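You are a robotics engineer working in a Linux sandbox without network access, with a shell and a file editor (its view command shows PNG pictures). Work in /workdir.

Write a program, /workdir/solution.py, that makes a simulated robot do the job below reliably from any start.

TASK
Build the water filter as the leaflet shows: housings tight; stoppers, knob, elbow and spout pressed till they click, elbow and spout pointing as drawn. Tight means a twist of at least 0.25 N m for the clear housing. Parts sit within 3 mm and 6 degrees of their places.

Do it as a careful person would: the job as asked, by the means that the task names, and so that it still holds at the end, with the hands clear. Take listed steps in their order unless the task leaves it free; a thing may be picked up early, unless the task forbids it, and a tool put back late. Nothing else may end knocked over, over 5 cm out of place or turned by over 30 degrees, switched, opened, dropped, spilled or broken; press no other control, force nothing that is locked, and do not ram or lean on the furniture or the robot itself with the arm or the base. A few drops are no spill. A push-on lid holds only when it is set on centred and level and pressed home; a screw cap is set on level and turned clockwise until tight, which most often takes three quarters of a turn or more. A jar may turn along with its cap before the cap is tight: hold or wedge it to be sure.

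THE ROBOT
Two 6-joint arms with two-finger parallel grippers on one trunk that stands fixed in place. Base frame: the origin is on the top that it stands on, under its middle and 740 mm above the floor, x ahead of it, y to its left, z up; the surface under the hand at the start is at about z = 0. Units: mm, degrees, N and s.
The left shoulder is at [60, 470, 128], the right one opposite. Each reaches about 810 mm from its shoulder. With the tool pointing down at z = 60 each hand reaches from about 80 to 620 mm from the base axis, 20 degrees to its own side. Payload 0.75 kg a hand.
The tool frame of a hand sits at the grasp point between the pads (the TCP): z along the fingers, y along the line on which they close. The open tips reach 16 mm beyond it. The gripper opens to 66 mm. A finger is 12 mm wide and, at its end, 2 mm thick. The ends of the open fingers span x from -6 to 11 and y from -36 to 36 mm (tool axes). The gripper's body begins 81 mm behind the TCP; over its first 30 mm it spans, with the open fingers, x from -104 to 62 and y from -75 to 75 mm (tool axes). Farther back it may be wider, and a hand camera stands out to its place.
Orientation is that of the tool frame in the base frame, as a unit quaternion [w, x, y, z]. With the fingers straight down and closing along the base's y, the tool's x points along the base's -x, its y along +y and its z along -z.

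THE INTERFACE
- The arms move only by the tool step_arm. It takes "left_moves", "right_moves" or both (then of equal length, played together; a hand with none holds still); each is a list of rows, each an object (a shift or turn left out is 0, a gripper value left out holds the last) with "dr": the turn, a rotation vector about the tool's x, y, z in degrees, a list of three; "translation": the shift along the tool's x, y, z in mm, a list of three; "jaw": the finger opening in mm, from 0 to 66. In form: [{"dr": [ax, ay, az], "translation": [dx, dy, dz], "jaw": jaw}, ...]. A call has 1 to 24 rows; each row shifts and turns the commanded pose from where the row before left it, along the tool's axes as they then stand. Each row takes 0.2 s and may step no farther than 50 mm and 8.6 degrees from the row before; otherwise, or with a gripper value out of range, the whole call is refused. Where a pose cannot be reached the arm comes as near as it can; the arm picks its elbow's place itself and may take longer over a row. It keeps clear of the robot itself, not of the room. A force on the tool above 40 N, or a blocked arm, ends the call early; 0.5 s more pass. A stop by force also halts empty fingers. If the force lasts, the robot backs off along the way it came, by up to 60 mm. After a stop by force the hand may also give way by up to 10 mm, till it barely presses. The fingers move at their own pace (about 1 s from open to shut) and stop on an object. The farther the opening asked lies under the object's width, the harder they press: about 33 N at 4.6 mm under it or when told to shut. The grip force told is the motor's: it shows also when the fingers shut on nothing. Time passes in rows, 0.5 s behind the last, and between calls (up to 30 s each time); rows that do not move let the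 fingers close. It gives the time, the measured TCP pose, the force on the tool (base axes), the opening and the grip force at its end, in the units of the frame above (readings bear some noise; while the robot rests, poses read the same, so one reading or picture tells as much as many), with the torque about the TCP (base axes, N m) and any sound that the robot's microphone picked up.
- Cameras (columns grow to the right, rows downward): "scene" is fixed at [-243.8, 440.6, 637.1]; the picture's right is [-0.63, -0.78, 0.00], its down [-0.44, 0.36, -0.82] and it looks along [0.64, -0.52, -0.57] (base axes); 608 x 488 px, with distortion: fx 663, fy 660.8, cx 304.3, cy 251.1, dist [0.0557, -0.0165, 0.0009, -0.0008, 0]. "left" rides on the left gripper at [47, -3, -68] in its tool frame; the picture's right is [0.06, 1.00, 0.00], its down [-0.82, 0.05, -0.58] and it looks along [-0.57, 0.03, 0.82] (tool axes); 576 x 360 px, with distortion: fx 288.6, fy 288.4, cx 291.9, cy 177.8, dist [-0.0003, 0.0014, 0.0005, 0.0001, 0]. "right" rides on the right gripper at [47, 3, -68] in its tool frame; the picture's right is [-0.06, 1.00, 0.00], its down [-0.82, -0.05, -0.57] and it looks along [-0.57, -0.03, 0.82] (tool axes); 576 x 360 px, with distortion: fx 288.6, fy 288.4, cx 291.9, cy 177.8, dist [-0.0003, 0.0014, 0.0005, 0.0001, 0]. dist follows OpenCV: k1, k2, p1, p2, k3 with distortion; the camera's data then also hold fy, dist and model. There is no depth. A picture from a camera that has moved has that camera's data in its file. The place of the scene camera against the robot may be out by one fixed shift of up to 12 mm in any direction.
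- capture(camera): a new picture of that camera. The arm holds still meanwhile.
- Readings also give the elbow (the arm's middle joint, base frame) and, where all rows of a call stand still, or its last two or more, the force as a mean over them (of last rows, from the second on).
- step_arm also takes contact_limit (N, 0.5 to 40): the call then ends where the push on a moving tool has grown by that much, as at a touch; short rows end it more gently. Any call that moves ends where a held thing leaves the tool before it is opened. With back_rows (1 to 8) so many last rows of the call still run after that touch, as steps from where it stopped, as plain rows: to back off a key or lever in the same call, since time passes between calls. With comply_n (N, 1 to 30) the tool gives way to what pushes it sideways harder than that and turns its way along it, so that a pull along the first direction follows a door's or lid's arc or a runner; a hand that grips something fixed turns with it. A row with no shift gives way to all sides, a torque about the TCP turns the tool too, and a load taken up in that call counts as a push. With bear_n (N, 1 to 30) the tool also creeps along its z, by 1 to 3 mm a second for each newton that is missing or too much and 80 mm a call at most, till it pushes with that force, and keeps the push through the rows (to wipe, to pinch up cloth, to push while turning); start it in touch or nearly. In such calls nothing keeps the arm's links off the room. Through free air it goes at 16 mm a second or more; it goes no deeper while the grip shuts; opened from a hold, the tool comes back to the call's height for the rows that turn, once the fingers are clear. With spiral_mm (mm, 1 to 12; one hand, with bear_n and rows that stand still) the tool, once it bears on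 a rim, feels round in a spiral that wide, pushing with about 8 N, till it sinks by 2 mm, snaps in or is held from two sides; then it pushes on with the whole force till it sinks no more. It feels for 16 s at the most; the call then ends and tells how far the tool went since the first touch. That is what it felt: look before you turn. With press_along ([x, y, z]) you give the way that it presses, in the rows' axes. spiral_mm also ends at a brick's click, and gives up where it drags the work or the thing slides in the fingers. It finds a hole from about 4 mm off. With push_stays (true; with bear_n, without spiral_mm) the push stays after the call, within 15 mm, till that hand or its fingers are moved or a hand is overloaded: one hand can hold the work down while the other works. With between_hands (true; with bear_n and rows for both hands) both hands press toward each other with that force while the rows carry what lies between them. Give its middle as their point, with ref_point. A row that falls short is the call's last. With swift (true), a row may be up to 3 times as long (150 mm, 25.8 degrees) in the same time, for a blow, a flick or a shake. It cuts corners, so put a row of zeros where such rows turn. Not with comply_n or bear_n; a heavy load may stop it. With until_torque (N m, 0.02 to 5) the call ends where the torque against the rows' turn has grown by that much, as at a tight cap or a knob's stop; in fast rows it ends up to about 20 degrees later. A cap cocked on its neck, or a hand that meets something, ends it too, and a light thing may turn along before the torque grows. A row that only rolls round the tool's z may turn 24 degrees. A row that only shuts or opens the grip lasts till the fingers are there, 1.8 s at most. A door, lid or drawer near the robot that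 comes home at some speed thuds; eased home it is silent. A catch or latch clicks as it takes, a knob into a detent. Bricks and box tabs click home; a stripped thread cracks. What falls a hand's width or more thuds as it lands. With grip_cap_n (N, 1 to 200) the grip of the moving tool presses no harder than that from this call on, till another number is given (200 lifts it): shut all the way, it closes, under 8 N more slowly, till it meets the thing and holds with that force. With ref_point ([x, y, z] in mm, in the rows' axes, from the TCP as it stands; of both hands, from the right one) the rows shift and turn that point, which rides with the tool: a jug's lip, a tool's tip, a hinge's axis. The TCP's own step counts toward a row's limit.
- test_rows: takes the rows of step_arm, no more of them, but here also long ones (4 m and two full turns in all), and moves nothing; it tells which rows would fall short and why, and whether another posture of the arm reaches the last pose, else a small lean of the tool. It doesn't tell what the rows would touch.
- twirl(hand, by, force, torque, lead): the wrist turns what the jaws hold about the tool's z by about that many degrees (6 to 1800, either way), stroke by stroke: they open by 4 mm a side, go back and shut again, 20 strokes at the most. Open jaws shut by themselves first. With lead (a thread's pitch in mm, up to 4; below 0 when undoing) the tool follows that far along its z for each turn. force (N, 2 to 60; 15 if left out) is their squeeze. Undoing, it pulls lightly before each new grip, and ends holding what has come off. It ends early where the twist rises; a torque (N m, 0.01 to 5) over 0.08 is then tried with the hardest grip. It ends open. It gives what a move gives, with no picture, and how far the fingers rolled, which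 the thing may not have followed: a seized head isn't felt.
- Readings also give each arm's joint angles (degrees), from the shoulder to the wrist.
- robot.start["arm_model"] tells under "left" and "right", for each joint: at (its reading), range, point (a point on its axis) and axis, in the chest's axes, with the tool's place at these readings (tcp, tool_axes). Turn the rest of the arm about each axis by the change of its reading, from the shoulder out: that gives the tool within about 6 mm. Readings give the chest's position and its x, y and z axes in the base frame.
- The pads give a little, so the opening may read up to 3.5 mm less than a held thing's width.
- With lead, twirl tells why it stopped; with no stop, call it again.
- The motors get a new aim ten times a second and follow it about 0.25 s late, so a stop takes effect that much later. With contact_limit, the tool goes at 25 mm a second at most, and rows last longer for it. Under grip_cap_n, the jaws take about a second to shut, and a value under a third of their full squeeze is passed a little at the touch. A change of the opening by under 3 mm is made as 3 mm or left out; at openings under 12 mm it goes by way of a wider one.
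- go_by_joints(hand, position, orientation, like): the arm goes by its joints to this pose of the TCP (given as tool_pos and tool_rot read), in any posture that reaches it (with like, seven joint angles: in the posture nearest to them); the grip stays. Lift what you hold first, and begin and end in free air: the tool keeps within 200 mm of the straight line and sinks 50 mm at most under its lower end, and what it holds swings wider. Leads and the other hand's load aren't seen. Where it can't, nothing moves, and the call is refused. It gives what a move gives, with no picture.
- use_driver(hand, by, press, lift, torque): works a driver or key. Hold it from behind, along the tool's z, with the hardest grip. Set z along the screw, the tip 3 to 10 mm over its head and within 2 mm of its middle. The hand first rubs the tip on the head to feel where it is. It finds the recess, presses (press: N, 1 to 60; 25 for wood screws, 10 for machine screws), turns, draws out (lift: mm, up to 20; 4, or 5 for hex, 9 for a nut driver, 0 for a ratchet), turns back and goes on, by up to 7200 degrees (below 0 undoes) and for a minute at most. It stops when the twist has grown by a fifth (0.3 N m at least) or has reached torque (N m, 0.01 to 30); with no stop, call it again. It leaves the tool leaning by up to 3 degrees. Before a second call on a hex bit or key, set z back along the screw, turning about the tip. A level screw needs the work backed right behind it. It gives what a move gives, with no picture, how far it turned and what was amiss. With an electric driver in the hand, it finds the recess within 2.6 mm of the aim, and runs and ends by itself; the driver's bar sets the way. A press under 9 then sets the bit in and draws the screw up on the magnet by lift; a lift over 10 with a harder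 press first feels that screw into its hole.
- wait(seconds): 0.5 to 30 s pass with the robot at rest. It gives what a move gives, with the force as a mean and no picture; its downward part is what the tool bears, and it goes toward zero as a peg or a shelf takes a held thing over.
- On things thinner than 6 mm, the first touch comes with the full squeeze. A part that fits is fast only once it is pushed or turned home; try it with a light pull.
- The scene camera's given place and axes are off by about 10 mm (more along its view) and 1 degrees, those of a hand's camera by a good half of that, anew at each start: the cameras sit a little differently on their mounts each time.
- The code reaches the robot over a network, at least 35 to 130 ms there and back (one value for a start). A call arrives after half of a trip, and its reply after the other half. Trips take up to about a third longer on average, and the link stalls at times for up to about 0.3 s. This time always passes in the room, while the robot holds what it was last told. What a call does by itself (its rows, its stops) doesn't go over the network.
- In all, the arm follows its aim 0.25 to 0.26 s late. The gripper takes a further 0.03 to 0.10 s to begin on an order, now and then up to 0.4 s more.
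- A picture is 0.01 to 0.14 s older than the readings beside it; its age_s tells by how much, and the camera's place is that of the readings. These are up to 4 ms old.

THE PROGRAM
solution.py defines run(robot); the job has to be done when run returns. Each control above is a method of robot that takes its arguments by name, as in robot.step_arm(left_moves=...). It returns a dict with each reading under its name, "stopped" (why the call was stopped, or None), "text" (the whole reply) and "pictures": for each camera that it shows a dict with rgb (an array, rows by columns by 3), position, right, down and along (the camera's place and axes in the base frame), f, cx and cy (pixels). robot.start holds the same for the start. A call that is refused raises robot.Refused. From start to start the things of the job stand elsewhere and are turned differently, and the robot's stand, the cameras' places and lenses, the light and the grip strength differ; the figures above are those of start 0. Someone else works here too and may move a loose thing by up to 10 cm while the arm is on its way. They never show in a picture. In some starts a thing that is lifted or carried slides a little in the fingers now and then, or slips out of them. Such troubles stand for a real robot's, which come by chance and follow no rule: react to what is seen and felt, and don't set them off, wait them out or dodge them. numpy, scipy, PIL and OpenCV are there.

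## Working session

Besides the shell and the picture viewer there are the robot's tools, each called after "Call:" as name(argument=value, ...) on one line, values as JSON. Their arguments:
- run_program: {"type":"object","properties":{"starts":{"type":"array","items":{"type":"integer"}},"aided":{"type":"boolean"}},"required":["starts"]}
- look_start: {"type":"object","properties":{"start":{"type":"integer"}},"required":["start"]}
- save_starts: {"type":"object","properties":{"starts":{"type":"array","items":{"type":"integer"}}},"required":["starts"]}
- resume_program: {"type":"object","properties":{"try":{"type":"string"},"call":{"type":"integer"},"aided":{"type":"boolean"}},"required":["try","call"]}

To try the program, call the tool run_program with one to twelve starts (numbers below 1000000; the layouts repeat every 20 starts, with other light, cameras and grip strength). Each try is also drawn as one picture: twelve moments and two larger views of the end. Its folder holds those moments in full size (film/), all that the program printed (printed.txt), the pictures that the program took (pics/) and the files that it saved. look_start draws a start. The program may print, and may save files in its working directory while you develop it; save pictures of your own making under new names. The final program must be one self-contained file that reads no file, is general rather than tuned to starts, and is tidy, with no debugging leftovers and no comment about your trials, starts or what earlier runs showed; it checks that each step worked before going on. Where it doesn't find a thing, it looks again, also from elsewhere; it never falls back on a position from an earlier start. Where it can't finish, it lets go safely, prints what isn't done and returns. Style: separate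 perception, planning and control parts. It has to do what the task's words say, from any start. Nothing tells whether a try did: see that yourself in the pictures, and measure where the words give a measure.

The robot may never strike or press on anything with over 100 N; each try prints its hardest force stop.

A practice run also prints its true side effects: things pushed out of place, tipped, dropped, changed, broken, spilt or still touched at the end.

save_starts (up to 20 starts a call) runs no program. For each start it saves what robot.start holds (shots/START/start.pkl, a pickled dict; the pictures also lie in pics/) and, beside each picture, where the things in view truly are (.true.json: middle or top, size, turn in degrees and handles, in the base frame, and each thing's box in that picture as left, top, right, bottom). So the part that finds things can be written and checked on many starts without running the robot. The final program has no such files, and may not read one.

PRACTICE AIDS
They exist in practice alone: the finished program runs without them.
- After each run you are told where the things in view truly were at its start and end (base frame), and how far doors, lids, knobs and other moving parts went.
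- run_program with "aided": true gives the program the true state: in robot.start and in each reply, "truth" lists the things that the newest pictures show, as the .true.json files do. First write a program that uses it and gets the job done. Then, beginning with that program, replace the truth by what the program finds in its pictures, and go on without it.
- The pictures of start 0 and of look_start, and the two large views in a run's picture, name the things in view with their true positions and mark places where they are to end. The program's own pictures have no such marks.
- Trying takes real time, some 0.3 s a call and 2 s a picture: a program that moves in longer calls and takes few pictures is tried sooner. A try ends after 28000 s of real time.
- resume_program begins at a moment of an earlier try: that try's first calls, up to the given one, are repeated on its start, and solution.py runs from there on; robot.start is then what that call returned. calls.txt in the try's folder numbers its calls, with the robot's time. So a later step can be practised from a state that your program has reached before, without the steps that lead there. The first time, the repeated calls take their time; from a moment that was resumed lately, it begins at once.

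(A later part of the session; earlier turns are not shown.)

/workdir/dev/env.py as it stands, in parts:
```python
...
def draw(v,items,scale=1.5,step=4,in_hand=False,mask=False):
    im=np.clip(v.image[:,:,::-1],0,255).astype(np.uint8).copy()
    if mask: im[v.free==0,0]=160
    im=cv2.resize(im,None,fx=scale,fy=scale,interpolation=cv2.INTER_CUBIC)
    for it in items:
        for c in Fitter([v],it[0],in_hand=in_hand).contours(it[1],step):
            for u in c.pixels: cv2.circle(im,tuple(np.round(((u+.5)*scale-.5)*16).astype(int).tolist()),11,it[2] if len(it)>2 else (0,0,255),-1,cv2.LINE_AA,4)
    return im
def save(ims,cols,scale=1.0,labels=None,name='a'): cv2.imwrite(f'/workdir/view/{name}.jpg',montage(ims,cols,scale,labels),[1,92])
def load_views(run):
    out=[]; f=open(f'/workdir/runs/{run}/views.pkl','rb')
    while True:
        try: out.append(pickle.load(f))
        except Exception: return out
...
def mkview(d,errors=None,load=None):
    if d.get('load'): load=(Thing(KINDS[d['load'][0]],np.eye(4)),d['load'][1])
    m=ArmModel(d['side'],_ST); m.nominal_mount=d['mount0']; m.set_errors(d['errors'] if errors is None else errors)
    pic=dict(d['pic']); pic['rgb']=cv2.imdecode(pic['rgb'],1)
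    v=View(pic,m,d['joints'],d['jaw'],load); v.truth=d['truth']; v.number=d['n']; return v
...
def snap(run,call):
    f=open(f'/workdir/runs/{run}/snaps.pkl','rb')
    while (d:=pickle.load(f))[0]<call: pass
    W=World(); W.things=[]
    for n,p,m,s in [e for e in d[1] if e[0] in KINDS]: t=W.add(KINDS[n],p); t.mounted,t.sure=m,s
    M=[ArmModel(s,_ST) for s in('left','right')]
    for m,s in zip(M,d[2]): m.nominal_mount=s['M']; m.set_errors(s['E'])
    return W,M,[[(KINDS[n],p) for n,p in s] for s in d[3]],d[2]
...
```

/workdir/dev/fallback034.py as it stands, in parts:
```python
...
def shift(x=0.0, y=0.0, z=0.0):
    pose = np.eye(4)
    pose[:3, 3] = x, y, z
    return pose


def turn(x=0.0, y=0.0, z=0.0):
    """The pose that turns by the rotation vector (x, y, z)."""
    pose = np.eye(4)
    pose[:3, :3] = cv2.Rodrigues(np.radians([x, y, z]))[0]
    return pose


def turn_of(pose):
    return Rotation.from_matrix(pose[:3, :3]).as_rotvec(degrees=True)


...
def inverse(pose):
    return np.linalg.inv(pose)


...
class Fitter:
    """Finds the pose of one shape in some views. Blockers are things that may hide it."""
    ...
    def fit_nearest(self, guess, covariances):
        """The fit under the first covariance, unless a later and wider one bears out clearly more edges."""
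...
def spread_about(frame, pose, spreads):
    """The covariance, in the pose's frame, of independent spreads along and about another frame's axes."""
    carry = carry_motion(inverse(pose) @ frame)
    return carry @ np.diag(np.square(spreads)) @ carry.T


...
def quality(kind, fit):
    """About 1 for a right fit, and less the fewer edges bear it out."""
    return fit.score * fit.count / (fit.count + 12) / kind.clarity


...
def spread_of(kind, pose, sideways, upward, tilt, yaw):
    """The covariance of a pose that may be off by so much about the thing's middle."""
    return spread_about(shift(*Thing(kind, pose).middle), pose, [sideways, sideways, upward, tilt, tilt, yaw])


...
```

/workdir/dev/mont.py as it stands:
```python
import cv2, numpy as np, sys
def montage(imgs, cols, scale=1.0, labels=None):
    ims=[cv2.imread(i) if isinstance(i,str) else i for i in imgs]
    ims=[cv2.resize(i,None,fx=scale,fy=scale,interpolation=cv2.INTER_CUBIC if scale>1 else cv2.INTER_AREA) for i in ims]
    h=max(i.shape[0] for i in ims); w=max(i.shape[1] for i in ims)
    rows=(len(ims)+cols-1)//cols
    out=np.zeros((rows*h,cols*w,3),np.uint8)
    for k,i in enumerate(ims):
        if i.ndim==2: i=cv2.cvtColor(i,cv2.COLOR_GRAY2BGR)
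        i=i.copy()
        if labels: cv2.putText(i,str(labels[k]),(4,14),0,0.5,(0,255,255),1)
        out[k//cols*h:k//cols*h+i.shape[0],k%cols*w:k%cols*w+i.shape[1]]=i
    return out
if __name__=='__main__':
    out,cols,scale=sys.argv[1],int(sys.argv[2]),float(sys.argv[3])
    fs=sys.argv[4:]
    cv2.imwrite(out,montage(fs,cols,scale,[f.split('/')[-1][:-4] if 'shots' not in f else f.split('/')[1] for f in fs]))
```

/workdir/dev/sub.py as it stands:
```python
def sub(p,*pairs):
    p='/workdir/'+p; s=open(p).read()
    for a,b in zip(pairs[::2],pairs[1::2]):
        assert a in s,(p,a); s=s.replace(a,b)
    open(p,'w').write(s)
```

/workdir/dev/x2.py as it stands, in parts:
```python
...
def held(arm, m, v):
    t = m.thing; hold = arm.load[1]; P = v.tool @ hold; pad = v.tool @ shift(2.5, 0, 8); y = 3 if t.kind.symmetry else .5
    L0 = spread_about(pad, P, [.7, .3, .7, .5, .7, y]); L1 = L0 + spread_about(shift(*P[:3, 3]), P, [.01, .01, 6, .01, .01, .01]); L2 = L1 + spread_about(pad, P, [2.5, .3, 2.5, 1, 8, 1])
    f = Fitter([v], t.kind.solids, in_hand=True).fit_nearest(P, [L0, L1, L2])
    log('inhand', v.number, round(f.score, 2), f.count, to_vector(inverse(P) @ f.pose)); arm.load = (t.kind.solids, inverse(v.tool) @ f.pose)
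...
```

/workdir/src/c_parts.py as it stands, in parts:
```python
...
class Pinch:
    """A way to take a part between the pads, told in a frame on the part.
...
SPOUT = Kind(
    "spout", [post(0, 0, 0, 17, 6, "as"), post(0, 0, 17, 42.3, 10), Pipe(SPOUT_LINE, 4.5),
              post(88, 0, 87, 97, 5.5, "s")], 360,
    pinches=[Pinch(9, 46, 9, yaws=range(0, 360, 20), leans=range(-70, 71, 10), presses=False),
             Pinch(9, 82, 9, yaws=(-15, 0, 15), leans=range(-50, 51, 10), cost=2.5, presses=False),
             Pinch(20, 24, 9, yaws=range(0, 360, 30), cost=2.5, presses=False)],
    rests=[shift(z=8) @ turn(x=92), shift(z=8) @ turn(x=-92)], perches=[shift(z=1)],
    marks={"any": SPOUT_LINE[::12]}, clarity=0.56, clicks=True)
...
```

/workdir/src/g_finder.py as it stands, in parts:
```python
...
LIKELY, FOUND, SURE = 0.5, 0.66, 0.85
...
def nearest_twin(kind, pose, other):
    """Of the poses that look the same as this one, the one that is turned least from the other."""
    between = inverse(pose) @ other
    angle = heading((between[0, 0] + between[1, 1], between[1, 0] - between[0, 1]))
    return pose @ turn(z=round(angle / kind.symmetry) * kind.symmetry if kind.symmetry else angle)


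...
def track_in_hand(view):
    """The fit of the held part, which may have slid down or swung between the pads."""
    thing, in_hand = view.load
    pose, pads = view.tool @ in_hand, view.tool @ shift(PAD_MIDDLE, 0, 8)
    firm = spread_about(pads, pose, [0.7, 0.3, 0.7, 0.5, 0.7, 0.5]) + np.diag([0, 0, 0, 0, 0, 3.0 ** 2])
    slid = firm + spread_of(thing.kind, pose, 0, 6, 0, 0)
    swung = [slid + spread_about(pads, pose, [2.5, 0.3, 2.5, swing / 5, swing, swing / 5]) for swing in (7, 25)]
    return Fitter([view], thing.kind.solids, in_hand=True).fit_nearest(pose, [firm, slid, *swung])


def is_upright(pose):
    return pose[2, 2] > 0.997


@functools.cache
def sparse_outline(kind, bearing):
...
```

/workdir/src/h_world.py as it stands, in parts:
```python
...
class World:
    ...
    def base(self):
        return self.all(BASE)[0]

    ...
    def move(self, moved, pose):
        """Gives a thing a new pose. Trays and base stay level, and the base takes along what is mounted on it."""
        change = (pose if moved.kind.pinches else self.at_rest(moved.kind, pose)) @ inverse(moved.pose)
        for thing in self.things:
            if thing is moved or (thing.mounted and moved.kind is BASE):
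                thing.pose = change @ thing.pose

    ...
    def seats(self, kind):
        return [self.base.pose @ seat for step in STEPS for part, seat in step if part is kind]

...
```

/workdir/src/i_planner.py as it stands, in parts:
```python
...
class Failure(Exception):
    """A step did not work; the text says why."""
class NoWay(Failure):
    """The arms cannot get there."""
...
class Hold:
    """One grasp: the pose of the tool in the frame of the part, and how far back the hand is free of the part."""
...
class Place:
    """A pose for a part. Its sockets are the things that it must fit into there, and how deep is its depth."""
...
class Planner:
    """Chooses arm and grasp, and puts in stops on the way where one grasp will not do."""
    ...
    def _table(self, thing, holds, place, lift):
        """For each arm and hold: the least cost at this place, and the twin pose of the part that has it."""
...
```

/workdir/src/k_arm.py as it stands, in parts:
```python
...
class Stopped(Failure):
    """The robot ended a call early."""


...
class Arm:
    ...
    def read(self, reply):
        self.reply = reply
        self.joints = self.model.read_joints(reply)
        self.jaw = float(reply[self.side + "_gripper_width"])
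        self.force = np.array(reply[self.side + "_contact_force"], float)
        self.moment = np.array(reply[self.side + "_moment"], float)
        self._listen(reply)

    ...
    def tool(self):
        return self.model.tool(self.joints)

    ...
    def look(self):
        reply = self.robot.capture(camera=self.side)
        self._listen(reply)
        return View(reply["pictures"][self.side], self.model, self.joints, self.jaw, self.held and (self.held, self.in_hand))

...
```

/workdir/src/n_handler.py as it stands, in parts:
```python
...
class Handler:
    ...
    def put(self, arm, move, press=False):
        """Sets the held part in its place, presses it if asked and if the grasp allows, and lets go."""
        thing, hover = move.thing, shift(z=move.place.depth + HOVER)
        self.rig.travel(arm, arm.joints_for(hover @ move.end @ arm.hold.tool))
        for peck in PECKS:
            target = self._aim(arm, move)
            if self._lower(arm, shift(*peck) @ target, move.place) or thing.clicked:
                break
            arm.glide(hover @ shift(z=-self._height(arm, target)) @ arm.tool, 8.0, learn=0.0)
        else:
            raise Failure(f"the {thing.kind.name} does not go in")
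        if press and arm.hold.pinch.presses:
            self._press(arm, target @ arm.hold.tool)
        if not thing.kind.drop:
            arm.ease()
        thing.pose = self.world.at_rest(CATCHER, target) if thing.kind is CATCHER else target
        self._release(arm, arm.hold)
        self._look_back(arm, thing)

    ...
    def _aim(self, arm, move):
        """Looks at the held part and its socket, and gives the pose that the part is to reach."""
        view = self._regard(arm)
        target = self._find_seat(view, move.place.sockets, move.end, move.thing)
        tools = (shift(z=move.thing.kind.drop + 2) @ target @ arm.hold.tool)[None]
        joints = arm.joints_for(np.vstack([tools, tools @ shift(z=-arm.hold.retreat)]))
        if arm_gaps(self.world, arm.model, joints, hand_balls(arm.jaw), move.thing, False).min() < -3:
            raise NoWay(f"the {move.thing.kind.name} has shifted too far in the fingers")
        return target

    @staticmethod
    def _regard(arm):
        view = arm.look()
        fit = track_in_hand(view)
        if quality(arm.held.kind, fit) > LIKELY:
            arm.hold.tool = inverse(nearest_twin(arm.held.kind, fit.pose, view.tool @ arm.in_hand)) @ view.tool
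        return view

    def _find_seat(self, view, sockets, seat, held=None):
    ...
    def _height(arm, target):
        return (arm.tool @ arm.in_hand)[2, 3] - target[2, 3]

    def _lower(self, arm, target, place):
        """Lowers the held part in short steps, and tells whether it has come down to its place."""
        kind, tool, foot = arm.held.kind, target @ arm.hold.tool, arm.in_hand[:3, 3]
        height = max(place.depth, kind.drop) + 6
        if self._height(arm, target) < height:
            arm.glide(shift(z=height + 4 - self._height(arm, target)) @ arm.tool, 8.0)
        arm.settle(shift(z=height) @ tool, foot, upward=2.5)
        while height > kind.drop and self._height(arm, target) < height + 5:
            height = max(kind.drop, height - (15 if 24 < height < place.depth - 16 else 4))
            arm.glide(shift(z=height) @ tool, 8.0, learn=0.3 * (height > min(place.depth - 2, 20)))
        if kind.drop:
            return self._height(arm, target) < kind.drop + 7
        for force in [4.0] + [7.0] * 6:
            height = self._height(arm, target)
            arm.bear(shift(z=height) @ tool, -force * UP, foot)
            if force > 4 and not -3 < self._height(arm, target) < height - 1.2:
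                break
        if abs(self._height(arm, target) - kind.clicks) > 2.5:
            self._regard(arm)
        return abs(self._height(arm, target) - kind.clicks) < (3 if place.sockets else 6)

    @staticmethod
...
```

View /workdir/view/a.jpg

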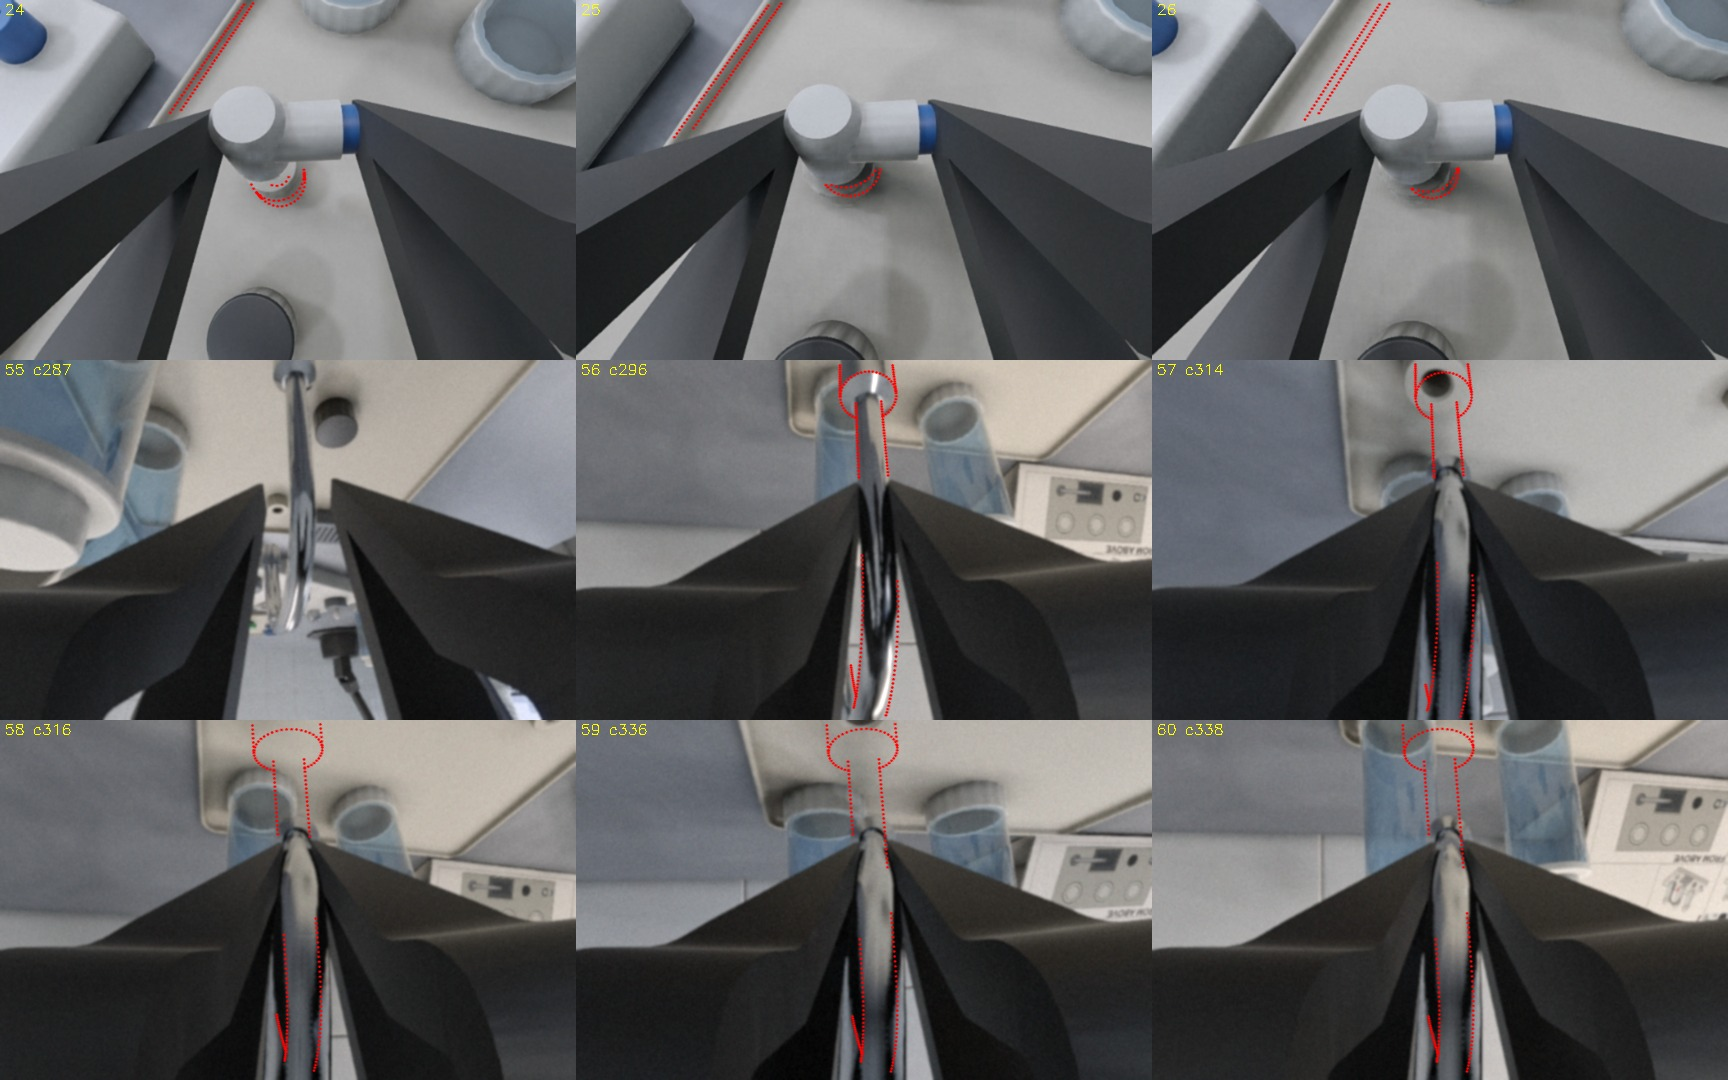

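```bash
cd /workdir && cat > dev/t3.py <<'E'
exec(open('/workdir/dev/env.py').read())
W,M,steps,arms=snap('038_start70',733)
e=W.all(ELBOW)[0]; e.pose=W.seats(ELBOW)[0]; e.mounted=True
P=Planner(W,M); t=W.all(SPOUT)[0]
for tip in (46,58,70,82):
  pin=Pinch(9,tip,9,yaws=range(0,360,15),leans=range(-50,51,10))
  H=[]
  for y in pin.yaws:
    for l in pin.leans:
        h=Hold(SPOUT,pin,y,l); h.yaw=y
        if h.is_clear: H.append(h)
  a,_=P._table(t,H,Place(t.pose),0.0)
  for yaw in (0,-15,15,45,90,135,180):
    pl=Place(W.seats(SPOUT)[0]@turn(z=yaw),[W.base]); b,_=P._table(t,H,pl,0.0); c=a+b; ok=np.argsort(c)[:7]
    print(tip,yaw,pl.depth,[(H[k%len(H)].yaw,H[k%len(H)].lean,round(float(a[k]),1),round(float(b[k]),1)) for k in ok if c[k]<1e5])
E
python3 dev/t3.py
```

```text
46 0 16.0 [(195, -30, 0.5, 1.2), (15, 30, 0.5, 1.4)]
46 -15 16.0 [(210, -30, 0.4, 1.2), (30, 30, 0.4, 1.4)]
46 15 16.0 [(180, -30, 0.5, 1.2), (0, 30, 0.5, 1.4)]
46 45 16.0 [(15, 10, 0.1, 1.3), (150, -30, 0.6, 1.2), (330, 30, 0.6, 1.4)]
46 90 16.0 [(330, 10, 0.1, 1.3), (285, 30, 0.6, 1.4)]
46 135 16.0 [(15, 10, 0.1, 1.1), (225, -40, 0.8, 7.5)]
46 180 16.0 [(330, 10, 0.1, 1.1), (180, -40, 0.9, 7.5)]
58 0 16.0 [(15, 30, 0.5, 1.3), (195, -30, 0.5, 1.3), (210, -20, 0.2, 1.9), (15, 20, 0.2, 2.1), (30, 30, 0.4, 2.0), (210, -30, 0.4, 2.2), (30, 10, 0.1, 2.8)]
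58 -15 16.0 [(30, 30, 0.4, 1.3), (210, -30, 0.4, 1.3), (225, -20, 0.2, 1.9), (30, 20, 0.2, 2.1), (45, 30, 0.4, 2.0), (225, -10, 0.1, 2.5), (225, -30, 0.4, 2.2)]
58 15 16.0 [(30, 10, 0.1, 1.3), (0, 30, 0.5, 1.3), (180, -30, 0.5, 1.3), (195, -20, 0.2, 1.9), (0, 20, 0.2, 2.1), (15, 30, 0.5, 2.0), (195, -30, 0.5, 2.2)]
58 45 16.0 [(15, 10, 0.1, 1.2), (0, 10, 0.1, 1.2), (330, 30, 0.6, 1.3), (150, -30, 0.6, 1.3), (165, -20, 0.2, 1.9), (30, 10, 0.1, 2.2), (330, 20, 0.2, 2.1)]
58 90 16.0 [(330, 10, 0.1, 1.2), (225, -10, 0.1, 1.4), (285, 30, 0.6, 1.3), (105, -30, 0.8, 1.3), (120, -20, 0.3, 1.9), (345, 10, 0.1, 2.2), (300, 30, 0.6, 2.0)]
58 135 16.0 [(15, 10, 0.1, 1.3), (30, 10, 0.1, 2.4), (75, -30, 0.8, 2.2), (45, 30, 0.4, 3.4), (225, -30, 0.4, 4.2), (225, -40, 0.8, 4.2), (165, -20, 0.2, 4.9)]
58 180 16.0 [(330, 10, 0.1, 1.3), (135, -10, 0.1, 1.4), (345, 10, 0.1, 2.4), (0, 30, 0.5, 3.4), (180, -30, 0.5, 4.2), (120, -20, 0.3, 4.9), (180, -40, 0.9, 4.2)]
70 0 16.0 [(30, 20, 0.2, 0.7), (210, -20, 0.2, 0.7), (210, -30, 0.4, 0.8), (30, 30, 0.4, 0.9), (45, 20, 0.2, 1.2), (15, 30, 0.5, 1.5), (195, -30, 0.5, 1.6)]
70 -15 16.0 [(45, 20, 0.2, 0.7), (225, -20, 0.2, 0.7), (225, -30, 0.4, 0.8), (45, 30, 0.4, 0.9), (30, 30, 0.4, 1.5), (210, -30, 0.4, 1.6), (225, -10, 0.1, 2.1)]
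70 15 16.0 [(15, 20, 0.2, 0.7), (195, -20, 0.2, 0.7), (30, 10, 0.1, 0.9), (195, -30, 0.5, 0.8), (15, 30, 0.5, 0.9), (30, 20, 0.2, 1.2), (0, 30, 0.5, 1.5)]
70 45 16.0 [(30, 10, 0.1, 0.4), (15, 10, 0.1, 0.6), (210, -10, 0.1, 0.6), (345, 20, 0.2, 0.7), (165, -20, 0.2, 0.7), (0, 10, 0.1, 0.9), (165, -30, 0.5, 0.8)]
70 90 16.0 [(210, -10, 0.1, 0.3), (345, 10, 0.1, 0.4), (225, -10, 0.1, 0.6), (330, 10, 0.1, 0.6), (165, -10, 0.1, 0.6), (120, -20, 0.3, 0.7), (0, 10, 0.1, 1.0)]
70 135 16.0 [(165, -10, 0.1, 0.3), (180, -10, 0.1, 0.6), (0, 10, 0.1, 0.6), (15, 10, 0.1, 0.8), (330, 10, 0.1, 1.1), (345, 10, 0.1, 1.1), (165, -20, 0.2, 1.3)]
70 180 16.0 [(135, -10, 0.1, 0.6), (330, 10, 0.1, 0.8), (120, -20, 0.3, 1.3), (345, 20, 0.2, 1.6), (0, 30, 0.5, 1.4), (180, -30, 0.5, 1.4), (0, 20, 0.2, 2.1)]
82 0 16.0 [(45, 20, 0.2, 0.5), (210, -20, 0.2, 0.6), (30, 20, 0.2, 0.6), (225, -10, 0.1, 0.8), (210, -30, 0.4, 0.8), (30, 30, 0.4, 0.8), (225, -20, 0.2, 1.1)]
82 -15 16.0 [(45, 20, 0.2, 0.6), (225, -20, 0.2, 0.7), (225, -30, 0.4, 0.8), (45, 30, 0.4, 0.8), (240, -20, 0.2, 1.1), (60, 30, 0.4, 1.0), (345, -10, 0.2, 1.4)]
82 15 16.0 [(225, -10, 0.1, 0.5), (30, 20, 0.2, 0.5), (195, -20, 0.2, 0.6), (15, 20, 0.2, 0.6), (210, -10, 0.1, 0.8), (30, 10, 0.1, 0.9), (45, 20, 0.2, 0.8)]
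82 45 16.0 [(30, 10, 0.1, 0.3), (210, -10, 0.1, 0.4), (15, 10, 0.1, 0.5), (195, -10, 0.1, 0.5), (0, 20, 0.2, 0.5), (30, 20, 0.2, 0.6), (165, -20, 0.2, 0.6)]
82 90 16.0 [(210, -10, 0.1, 0.3), (15, 10, 0.1, 0.3), (0, 10, 0.1, 0.3), (345, 10, 0.1, 0.3), (30, 10, 0.1, 0.4), (165, -10, 0.1, 0.4), (225, -10, 0.1, 0.4)]
82 135 16.0 [(165, -10, 0.1, 0.3), (330, 10, 0.1, 0.3), (345, 10, 0.1, 0.4), (180, -10, 0.1, 0.4), (0, 10, 0.1, 0.4), (165, -20, 0.2, 0.5), (0, 20, 0.2, 0.6)]
82 180 16.0 [(135, -10, 0.1, 0.4), (120, -20, 0.3, 0.5), (315, 20, 0.2, 0.6), (150, -10, 0.1, 0.7), (330, 10, 0.1, 0.8), (345, 20, 0.2, 0.7), (330, 20, 0.2, 0.9)]
```

```bash
cd /workdir && cat > /tmp/e.py <<'E'
exec(open('/workdir/dev/sub.py').read())
sub('src/c_parts.py',
'''    pinches=[Pinch(9, 46, 9, yaws=range(0, 360, 20), leans=range(-70, 71, 10), presses=False),
             Pinch(9, 82, 9, yaws=(-15, 0, 15), leans=range(-50, 51, 10), cost=2.5, presses=False),
             Pinch(20, 24, 9, yaws=range(0, 360, 30), cost=2.5, presses=False)],
''','''    pinches=[Pinch(9, tip, 9, yaws=yaws, leans=range(-lean, lean + 1, 10), cost=cost + poor_sight, presses=False)
             for tip, lean, cost in ((46, 70, 0.0), (64, 30, 0.8), (82, 20, 2.0))
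             for yaws, poor_sight in ((range(-110, 111, 10), 0.0), (range(120, 241, 20), 1.5))]
    + [Pinch(20, 24, 9, yaws=range(0, 360, 30), cost=2.5, presses=False)],
''')
sub('src/n_handler.py','''            raise Failure(f"the {thing.kind.name} does not go in")''','''            raise Stopped(f"the {thing.kind.name} does not go in")''',
'''        """Lowers the held part in short steps, and tells whether it has come down to its place."""
''','''        """Lowers the held part in short steps, and tells whether it has come down to its place.

        A stem that is half way in counts as down: if it is jammed, drawing it out would lift the tray or base.
        """
''',
'''        return abs(self._height(arm, target) - kind.clicks) < (3 if place.sockets else 6)
''','''        height, play = self._height(arm, target) - kind.clicks, 3 if place.sockets else 6
        return -play - kind.clicks < height < max(play, kind.clicks * min(place.depth / 2 - 1, 7))
''')
sub('src/k_arm.py','"""The robot ended a call early."""','"""A motion did not get to its end."""')
E
python3 /tmp/e.py
cat runs/03[2-9]*/log.txt | grep inhand | sed 's/.* q\([0-9.]*\) .*/\1/' | awk '{h[int($1*10)]++} END{for(i=0;i<16;i++) printf "%.1f:%d ", i/10, h[i]; print ""}'
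grep "inhand v[0-9]* q0.[0-6]" runs/032*/log.txt runs/03[578]*/log.txt | cut -c1-130
cat > dev/t5.py <<'E'
exec(open('/workdir/dev/env.py').read())
D=load_views('039_start30'); ims=[]
for n in (56,57,58,59,60,63):
    d=dict(D[n]); d['load']=D[57]['load']; v=mkview(d); pads=v.tool@shift(PAD_MIDDLE,0,8); pose=v.tool@v.load[1]; out=[]
    for sw in range(-75,76,15):
        g=pads@turn(y=sw)@inverse(pads)@pose
        f=Fitter([v],SPOUT.solids,in_hand=True).fit(g,spread_about(pads,g,[3,.3,3,2,8,2])+spread_of(SPOUT,g,0,5,0,5),2)
        out.append((quality(SPOUT,f),f.count,sw,f))
    print(n,[(o[2],round(o[0],2),o[1]) for o in out]); f=max(out,key=lambda o:o[0])[3]; ims.append(draw(v,[(SPOUT.solids,f.pose)],1.0,5,True))
save(ims,3)
E
python3 dev/t5.py
```

```text
0.0:16 0.1:36 0.2:5 0.3:12 0.4:15 0.5:12 0.6:10 0.7:22 0.8:93 0.9:201 1.0:132 1.1:83 1.2:65 1.3:27 1.4:6 1.5:0 
runs/032_start30/log.txt:[889]   inhand v119 q0.42 n424 [ 1.3 -7.8 -3.2] [-6.6 -1.8 -0.2]
runs/032_start30/log.txt:[902]   inhand v120 q0.45 n390 [  1.1  -4.  -30.2] [ 5.4 -0.6 -0.2]
runs/032_start30/log.txt:[918]   inhand v121 q0.51 n391 [  1.   -2.4 -29. ] [ 5.6 -0.9 -0.1]
56 [(-75, 0.28, 82), (-60, 0.46, 60), (-45, 0.55, 48), (-30, 0.8, 330), (-15, 0.96, 307), (0, 0.99, 339), (15, 0.97, 304), (30, 0.83, 196), (45, 0.92, 161), (60, 0.59, 220), (75, 0.43, 234)]
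57 [(-75, 0.82, 31), (-60, 1.03, 186), (-45, 1.04, 196), (-30, 0.82, 52), (-15, 0.81, 204), (0, 0.63, 304), (15, 0.64, 293), (30, 0.57, 173), (45, 0.7, 292), (60, 0.64, 215), (75, 0.26, 250)]
58 [(-75, 0.79, 41), (-60, 0.79, 143), (-45, 1.16, 105), (-30, 0.66, 155), (-15, 0.19, 402), (0, 0.43, 313), (15, 0.49, 271), (30, 0.53, 171), (45, 0.71, 343), (60, 0.29, 205), (75, 0.12, 293)]
59 [(-75, 0.22, 87), (-60, 1.06, 125), (-45, 0.86, 103), (-30, 1.15, 94), (-15, 0.88, 194), (0, 0.38, 312), (15, 0.59, 311), (30, 0.61, 301), (45, 0.56, 168), (60, 0.4, 234), (75, 0.44, 269)]
60 [(-75, 1.14, 108), (-60, 0.95, 147), (-45, 1.02, 190), (-30, 0.69, 45), (-15, 0.87, 218), (0, 0.44, 320), (15, 0.61, 290), (30, 0.68, 295), (45, 0.56, 163), (60, 0.48, 239), (75, 0.36, 286)]
63 [(-75, 0.89, 45), (-60, 1.14, 184), (-45, 1.34, 195), (-30, 0.67, 73), (-15, 0.94, 133), (0, 0.72, 347), (15, 0.72, 347), (30, 0.7, 290), (45, 0.6, 161), (60, 0.37, 238), (75, 0.2, 281)]
```

```bash
cd /workdir && cat > /tmp/e.py <<'E'
exec(open('/workdir/dev/sub.py').read())
sub('src/g_finder.py',
'''    swung = [slid + spread_about(pads, pose, [2.5, 0.3, 2.5, swing / 5, swing, swing / 5]) for swing in (7, 25)]
    return Fitter([view], thing.kind.solids, in_hand=True).fit_nearest(pose, [firm, slid, *swung])
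''','''    swung = [slid + spread_about(pads, pose, [2.5, 0.3, 2.5, swing / 5, swing, swing / 5]) for swing in (7, 25)]
    fitter = Fitter([view], thing.kind.solids, in_hand=True)
    fits = [fitter.fit_nearest(pose, [firm, slid, *swung])]
    if quality(thing.kind, fits[0]) < 0.75:
        for guess in [pads @ turn(y=swing) @ inverse(pads) @ pose for swing in (-60, -40, -20, 20, 40, 60)]:
            fit = fitter.fit(guess, spread_about(pads, guess, [4, 0.3, 4, 2, 8, 2]), 2)
            fits += [fit] * (quality(thing.kind, fit) > 0.95 and fit.count > 80)
    return max(fits, key=lambda fit: quality(thing.kind, fit))
''')
sub('src/n_handler.py',
'''        view = self._regard(arm)
        target =''','''        view = arm.look()
        if not self._regard(arm, view) and move.place.sockets:
            raise NoWay(f"the {move.thing.kind.name} can't be made out in the fingers")
        target =''',
'''    def _regard(arm):
        view = arm.look()
        fit = track_in_hand(view)
        if quality(arm.held.kind, fit) > LIKELY:
            arm.hold.tool = inverse(nearest_twin(arm.held.kind, fit.pose, view.tool @ arm.in_hand)) @ view.tool
        return view
''','''    def _regard(arm, view):
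        """Measures how the held part sits in the fingers, and tells whether that could be seen."""
        fit = track_in_hand(view)
        seen = quality(arm.held.kind, fit) > LIKELY
        if seen:
            arm.hold.tool = inverse(nearest_twin(arm.held.kind, fit.pose, view.tool @ arm.in_hand)) @ view.tool
        return seen
''','            self._regard(arm)\n','            self._regard(arm, arm.look())\n')
E
python3 /tmp/e.py; cat > dev/t5.py <<'E'
exec(open('/workdir/dev/env.py').read())
D=load_views('039_start30')
for n in (56,57,58,59,60,63):
    d=dict(D[n]); d['load']=D[57]['load']; v=mkview(d); f=track_in_hand(v); print(n,quality(SPOUT,f),f.count,turn_of(inverse(v.tool)@f.pose@inverse(v.load[1])))
E
python3 dev/t5.py
```

```text
56 0.9872063598102097 336 [ 0.15 -0.15  0.26]
57 1.2551614017130173 183 [  0.3  -47.56  -0.33]
58 1.2130901126985956 171 [ -1.14 -51.12  -4.53]
59 1.018719694788594 122 [  0.81 -48.66   0.79]
60 0.9883735994753651 89 [ -1.32 -52.2   -1.9 ]
63 0.9851721157962786 107 [  1.28 -47.51   0.96]
```

```bash
cd /workdir && ls && wc -l src/*.py && cat dev/exp.py && cat dev/stub.py && cat dev/build.py && df -h . | tail -1
```

```text
dev
pics
runs
shots
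solution.py
src
start0
view
    99 src/a_geometry.py
   202 src/b_shapes.py
   157 src/c_parts.py
   100 src/d_kinematics.py
   290 src/e_vision.py
   100 src/f_calibration.py
   185 src/g_finder.py
   160 src/h_world.py
   361 src/i_planner.py
   160 src/k_arm.py
    56 src/l_rig.py
   188 src/m_scout.py
   307 src/n_handler.py
   179 src/o_job.py
  2544 total
_build = Job.build
def _late(job):
    W = job.world
    for kind, seat in job.open_steps[3]: W.add(kind, W.base.pose @ seat @ shift(z=-9)).mounted = True
    del job.open_steps[:4]; del job.open_steps[0][:2]
    _build(job); job.scout.examine(W.base)
Job.build = _late
_put = Handler.put; _RNG = np.random.default_rng()
def _askew_put(self, arm, move, press=False):
    if press:
        a = _RNG.choice([-9, 0, 9]); move.end = move.end @ turn(z=a); log('ASKEW', a)
    return _put(self, arm, move, False)
Handler.put = _askew_put
import glob as _glob, os as _os
_os.environ['OPENBLAS_NUM_THREADS'] = '1'
for _f in sorted(_glob.glob('/workdir/src/*.py')) + ['/workdir/dev/rec.py', '/workdir/dev/exp.py']:
    exec(compile(open(_f).read(), _f, 'exec'))
import glob,sys
head=open('/workdir/dev/header.txt').read()
text=head+''.join(open(f).read() for f in sorted(glob.glob('/workdir/src/*.py')))
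open('/workdir/solution.py','w').write(text); compile(text,'solution.py','exec'); print(len(text.splitlines()),'lines')
/dev/vda        252G  3.1G   79G   4% /
```

```bash
cd /workdir && cat src/o_job.py
```

```text
# =============================================================================
# The job: the leaflet's steps in their order, each checked before the next.
# =============================================================================

SETBACKS = 6
MOST_MOVES = 14
POINTING_TOLERANCES = (3.0, 3.0, 3.5, 4.0)
FULL_THREAD = 360 * THREAD_LENGTH / THREAD_PITCH
IN_ITS_SEAT, IN_ITS_SOCKET, ON_ITS_NECK = (2.6, 2.6, 5, 6), (6, 2.6, 7, 20), (9, 14, 10, 180)


def is_within(limits, thing, seat):
    """Whether a part is off a seat by less than these limits: sideways, upward, in tilt and in yaw."""
    miss = to_vector(inverse(seat) @ nearest_twin(thing.kind, thing.pose, seat))
    height = miss[2] - thing.kind.clicks
    return np.less([length(miss[:2]), max(height, -height / 2), length(miss[3:5]), abs(miss[5])], limits).all()


class Job:
    def __init__(self, robot):
        self.rig = Rig(robot)
        self.world = self.rig.world
        self.planner = Planner(self.world, self.rig.models)
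        self.handler, self.scout = Handler(self.rig, self.planner), Scout(self.rig)
        self.open_steps = [list(step) for step in STEPS]

    def build(self):
        for step in self.open_steps:
            passes = len(step) + 1
            while step:
                try:
                    self._mount(*step[0])
                    del step[0]
                except Failure as failure:
                    passes -= 1
                    if not passes:
                        raise GiveUp(str(failure)) from failure
                    step.append(step.pop(0))

    def _seat(self, kind, on_base):
        pose = self.world.base.pose @ on_base
        under = [thing for thing in self.world.all(*CARTRIDGES)
                 if kind is STOPPER and length((thing.pose - pose)[:2, 3]) < 10]
        return Place(pose @ kind.slant, [self.world.base] + under)

    def _mount(self, kind, on_base):
        """Brings a part of this kind to its seat and makes it fast, getting over setbacks on the way."""
        setbacks = 0
        for _ in range(MOST_MOVES):
            try:
                if self._advance(kind, on_base):
                    return
            except Failure as failure:
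                self._recover(failure)
                setbacks += 3 if isinstance(failure, NoWay) else 1
                if setbacks >= SETBACKS:
                    raise
        raise Failure(f"the {kind.name} does not get to its seat")

    def _advance(self, kind, on_base):
        """Makes one move, and tells whether the seat is filled after it."""
        for thing in self.world.loose(BASE, kind):
            if not thing.sure and not self.scout.examine(thing):
                raise Lost(thing)
        for tray in self.world.all(RACKS[kind][0]) if kind in RACKS else []:
            if not tray.sure:
                self.scout.examine(tray)
        thing = self._bring(kind, on_base)
        if thing is None:
            return False
        thing.mounted = True
        try:
            if kind is HOUSING:
                self._tighten(thing, on_base)
            elif kind.clicks:
                self._click(thing, on_base)
        except Failure:
            thing.mounted = thing.sure = self.world.base.sure = False
            raise
        return True

    def _bring(self, kind, on_base):
        """Moves a part to the seat or nearer to it. It gives the part that is in the seat, if any."""
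        limits = ON_ITS_NECK if kind is HOUSING else IN_ITS_SOCKET if kind.clicks else IN_ITS_SEAT
        things, seat = self.world.loose(kind), self._seat(kind, on_base)
        for thing in list(things):
            if thing.clicked or is_within(limits, thing, self.world.base.pose @ on_base):
                return thing
            if any(is_within(limits, thing, other) for other in self.world.seats(kind)) and len(things) > 1:
                things.remove(thing)
        move = self.planner.next_move(things, seat)
        final = move.place is seat
        try:
            self.handler.put(self.handler.take(move), move, press=final and kind.clicks)
        except Failure as failure:
            if not isinstance(failure, Lost):
                self.planner.shun(move)
            raise
        return move.thing if final and (move.thing.clicked or self._sits(move.thing, on_base)) else None

    def _sits(self, thing, on_base):
        """Whether the part is in its seat. In doubt it takes a closer look."""
        limits = IN_ITS_SOCKET if thing.kind.clicks else IN_ITS_SEAT
        if thing.sure and is_within(limits, thing, self.world.base.pose @ on_base):
            return True
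        return is_within(limits, thing, self._inspect(thing, on_base))

    def _inspect(self, thing, on_base):
        """Looks at a part in its seat from three sides, and gives the seat's pose."""
        if not self.scout.examine(thing, [self.world.base.pose @ on_base]):
            raise Lost(thing)
        return self.world.base.pose @ on_base

    def _click(self, thing, on_base):
        """Presses a part until it has clicked. It can't be turned after that, so it is made to point right first."""
        for tolerance in POINTING_TOLERANCES:
            if thing.clicked:
                break
            if thing.kind.symmetry and askew(thing, self._inspect(thing, on_base)) > tolerance:
                self.handler.steer(thing, self.world.base.pose @ on_base)
            else:
                self.handler.press_home(thing)
        if not thing.clicked:
            raise Failure(f"the {thing.kind.name} does not click")
        if thing.kind.symmetry and askew(thing, self._inspect(thing, on_base)) > 6:
            print(f"The {thing.kind.name} has clicked, but does not point as drawn.")

    def _tighten(self, thing, on_base):
        """Screws a housing down. One that binds too soon or never is unscrewed, to be set on anew."""
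        turned = self.handler.screw(thing, self._seat(HOUSING, on_base), 1.6 * FULL_THREAD)
        if turned is not None:
            thing.sure = turned > 0.85 * FULL_THREAD
            if not thing.sure and not self.scout.examine(self.world.base):
                raise Lost(self.world.base)
            if self._sits(thing, shift(z=-THREAD_LENGTH) @ on_base):
                return
        self.handler.screw(thing, self._seat(HOUSING, on_base), -(turned or FULL_THREAD) - 90)
        raise Failure("the housing does not run down its thread")

    def _recover(self, failure):
        """Finds what is lost and empties the hands. The trays are loose and may have been pushed."""
        for tray in self.world.all(*TRAYS):
            tray.sure = False
        for _ in range(4):
            try:
                if isinstance(failure, Lost):
                    failure.thing.sure = False
                    self.scout.search(failure.thing)
                return self._empty_hands()
            except Failure as another:
                failure = another
        raise GiveUp(str(failure))

    def _empty_hands(self):
        for arm in self.rig.arms.values():
            if arm.held and not arm.held.clicked:
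                with contextlib.suppress(NoWay, Stopped):
                    self.handler.put(self.rig.use(arm.side), self.planner.set_aside(arm.held, arm.hold, arm.side))
            if arm.held:
                self.handler.let_go(arm)

    def stand_clear(self):
        for arm in 2 * list(self.rig.arms.values()):
            with contextlib.suppress(Failure):
                self._empty_hands()
                self.rig.park(arm)


def run(robot):
    job = Job(robot)
    try:
        Survey(job.rig).run()
        job.build()
    except (GiveUp, Failure, robot.Refused) as reason:
        left = ", ".join(kind.name for step in job.open_steps for kind, _ in step)
        print(f"Stopped: {reason}. Not mounted: {left}.")
    job.stand_clear()
```

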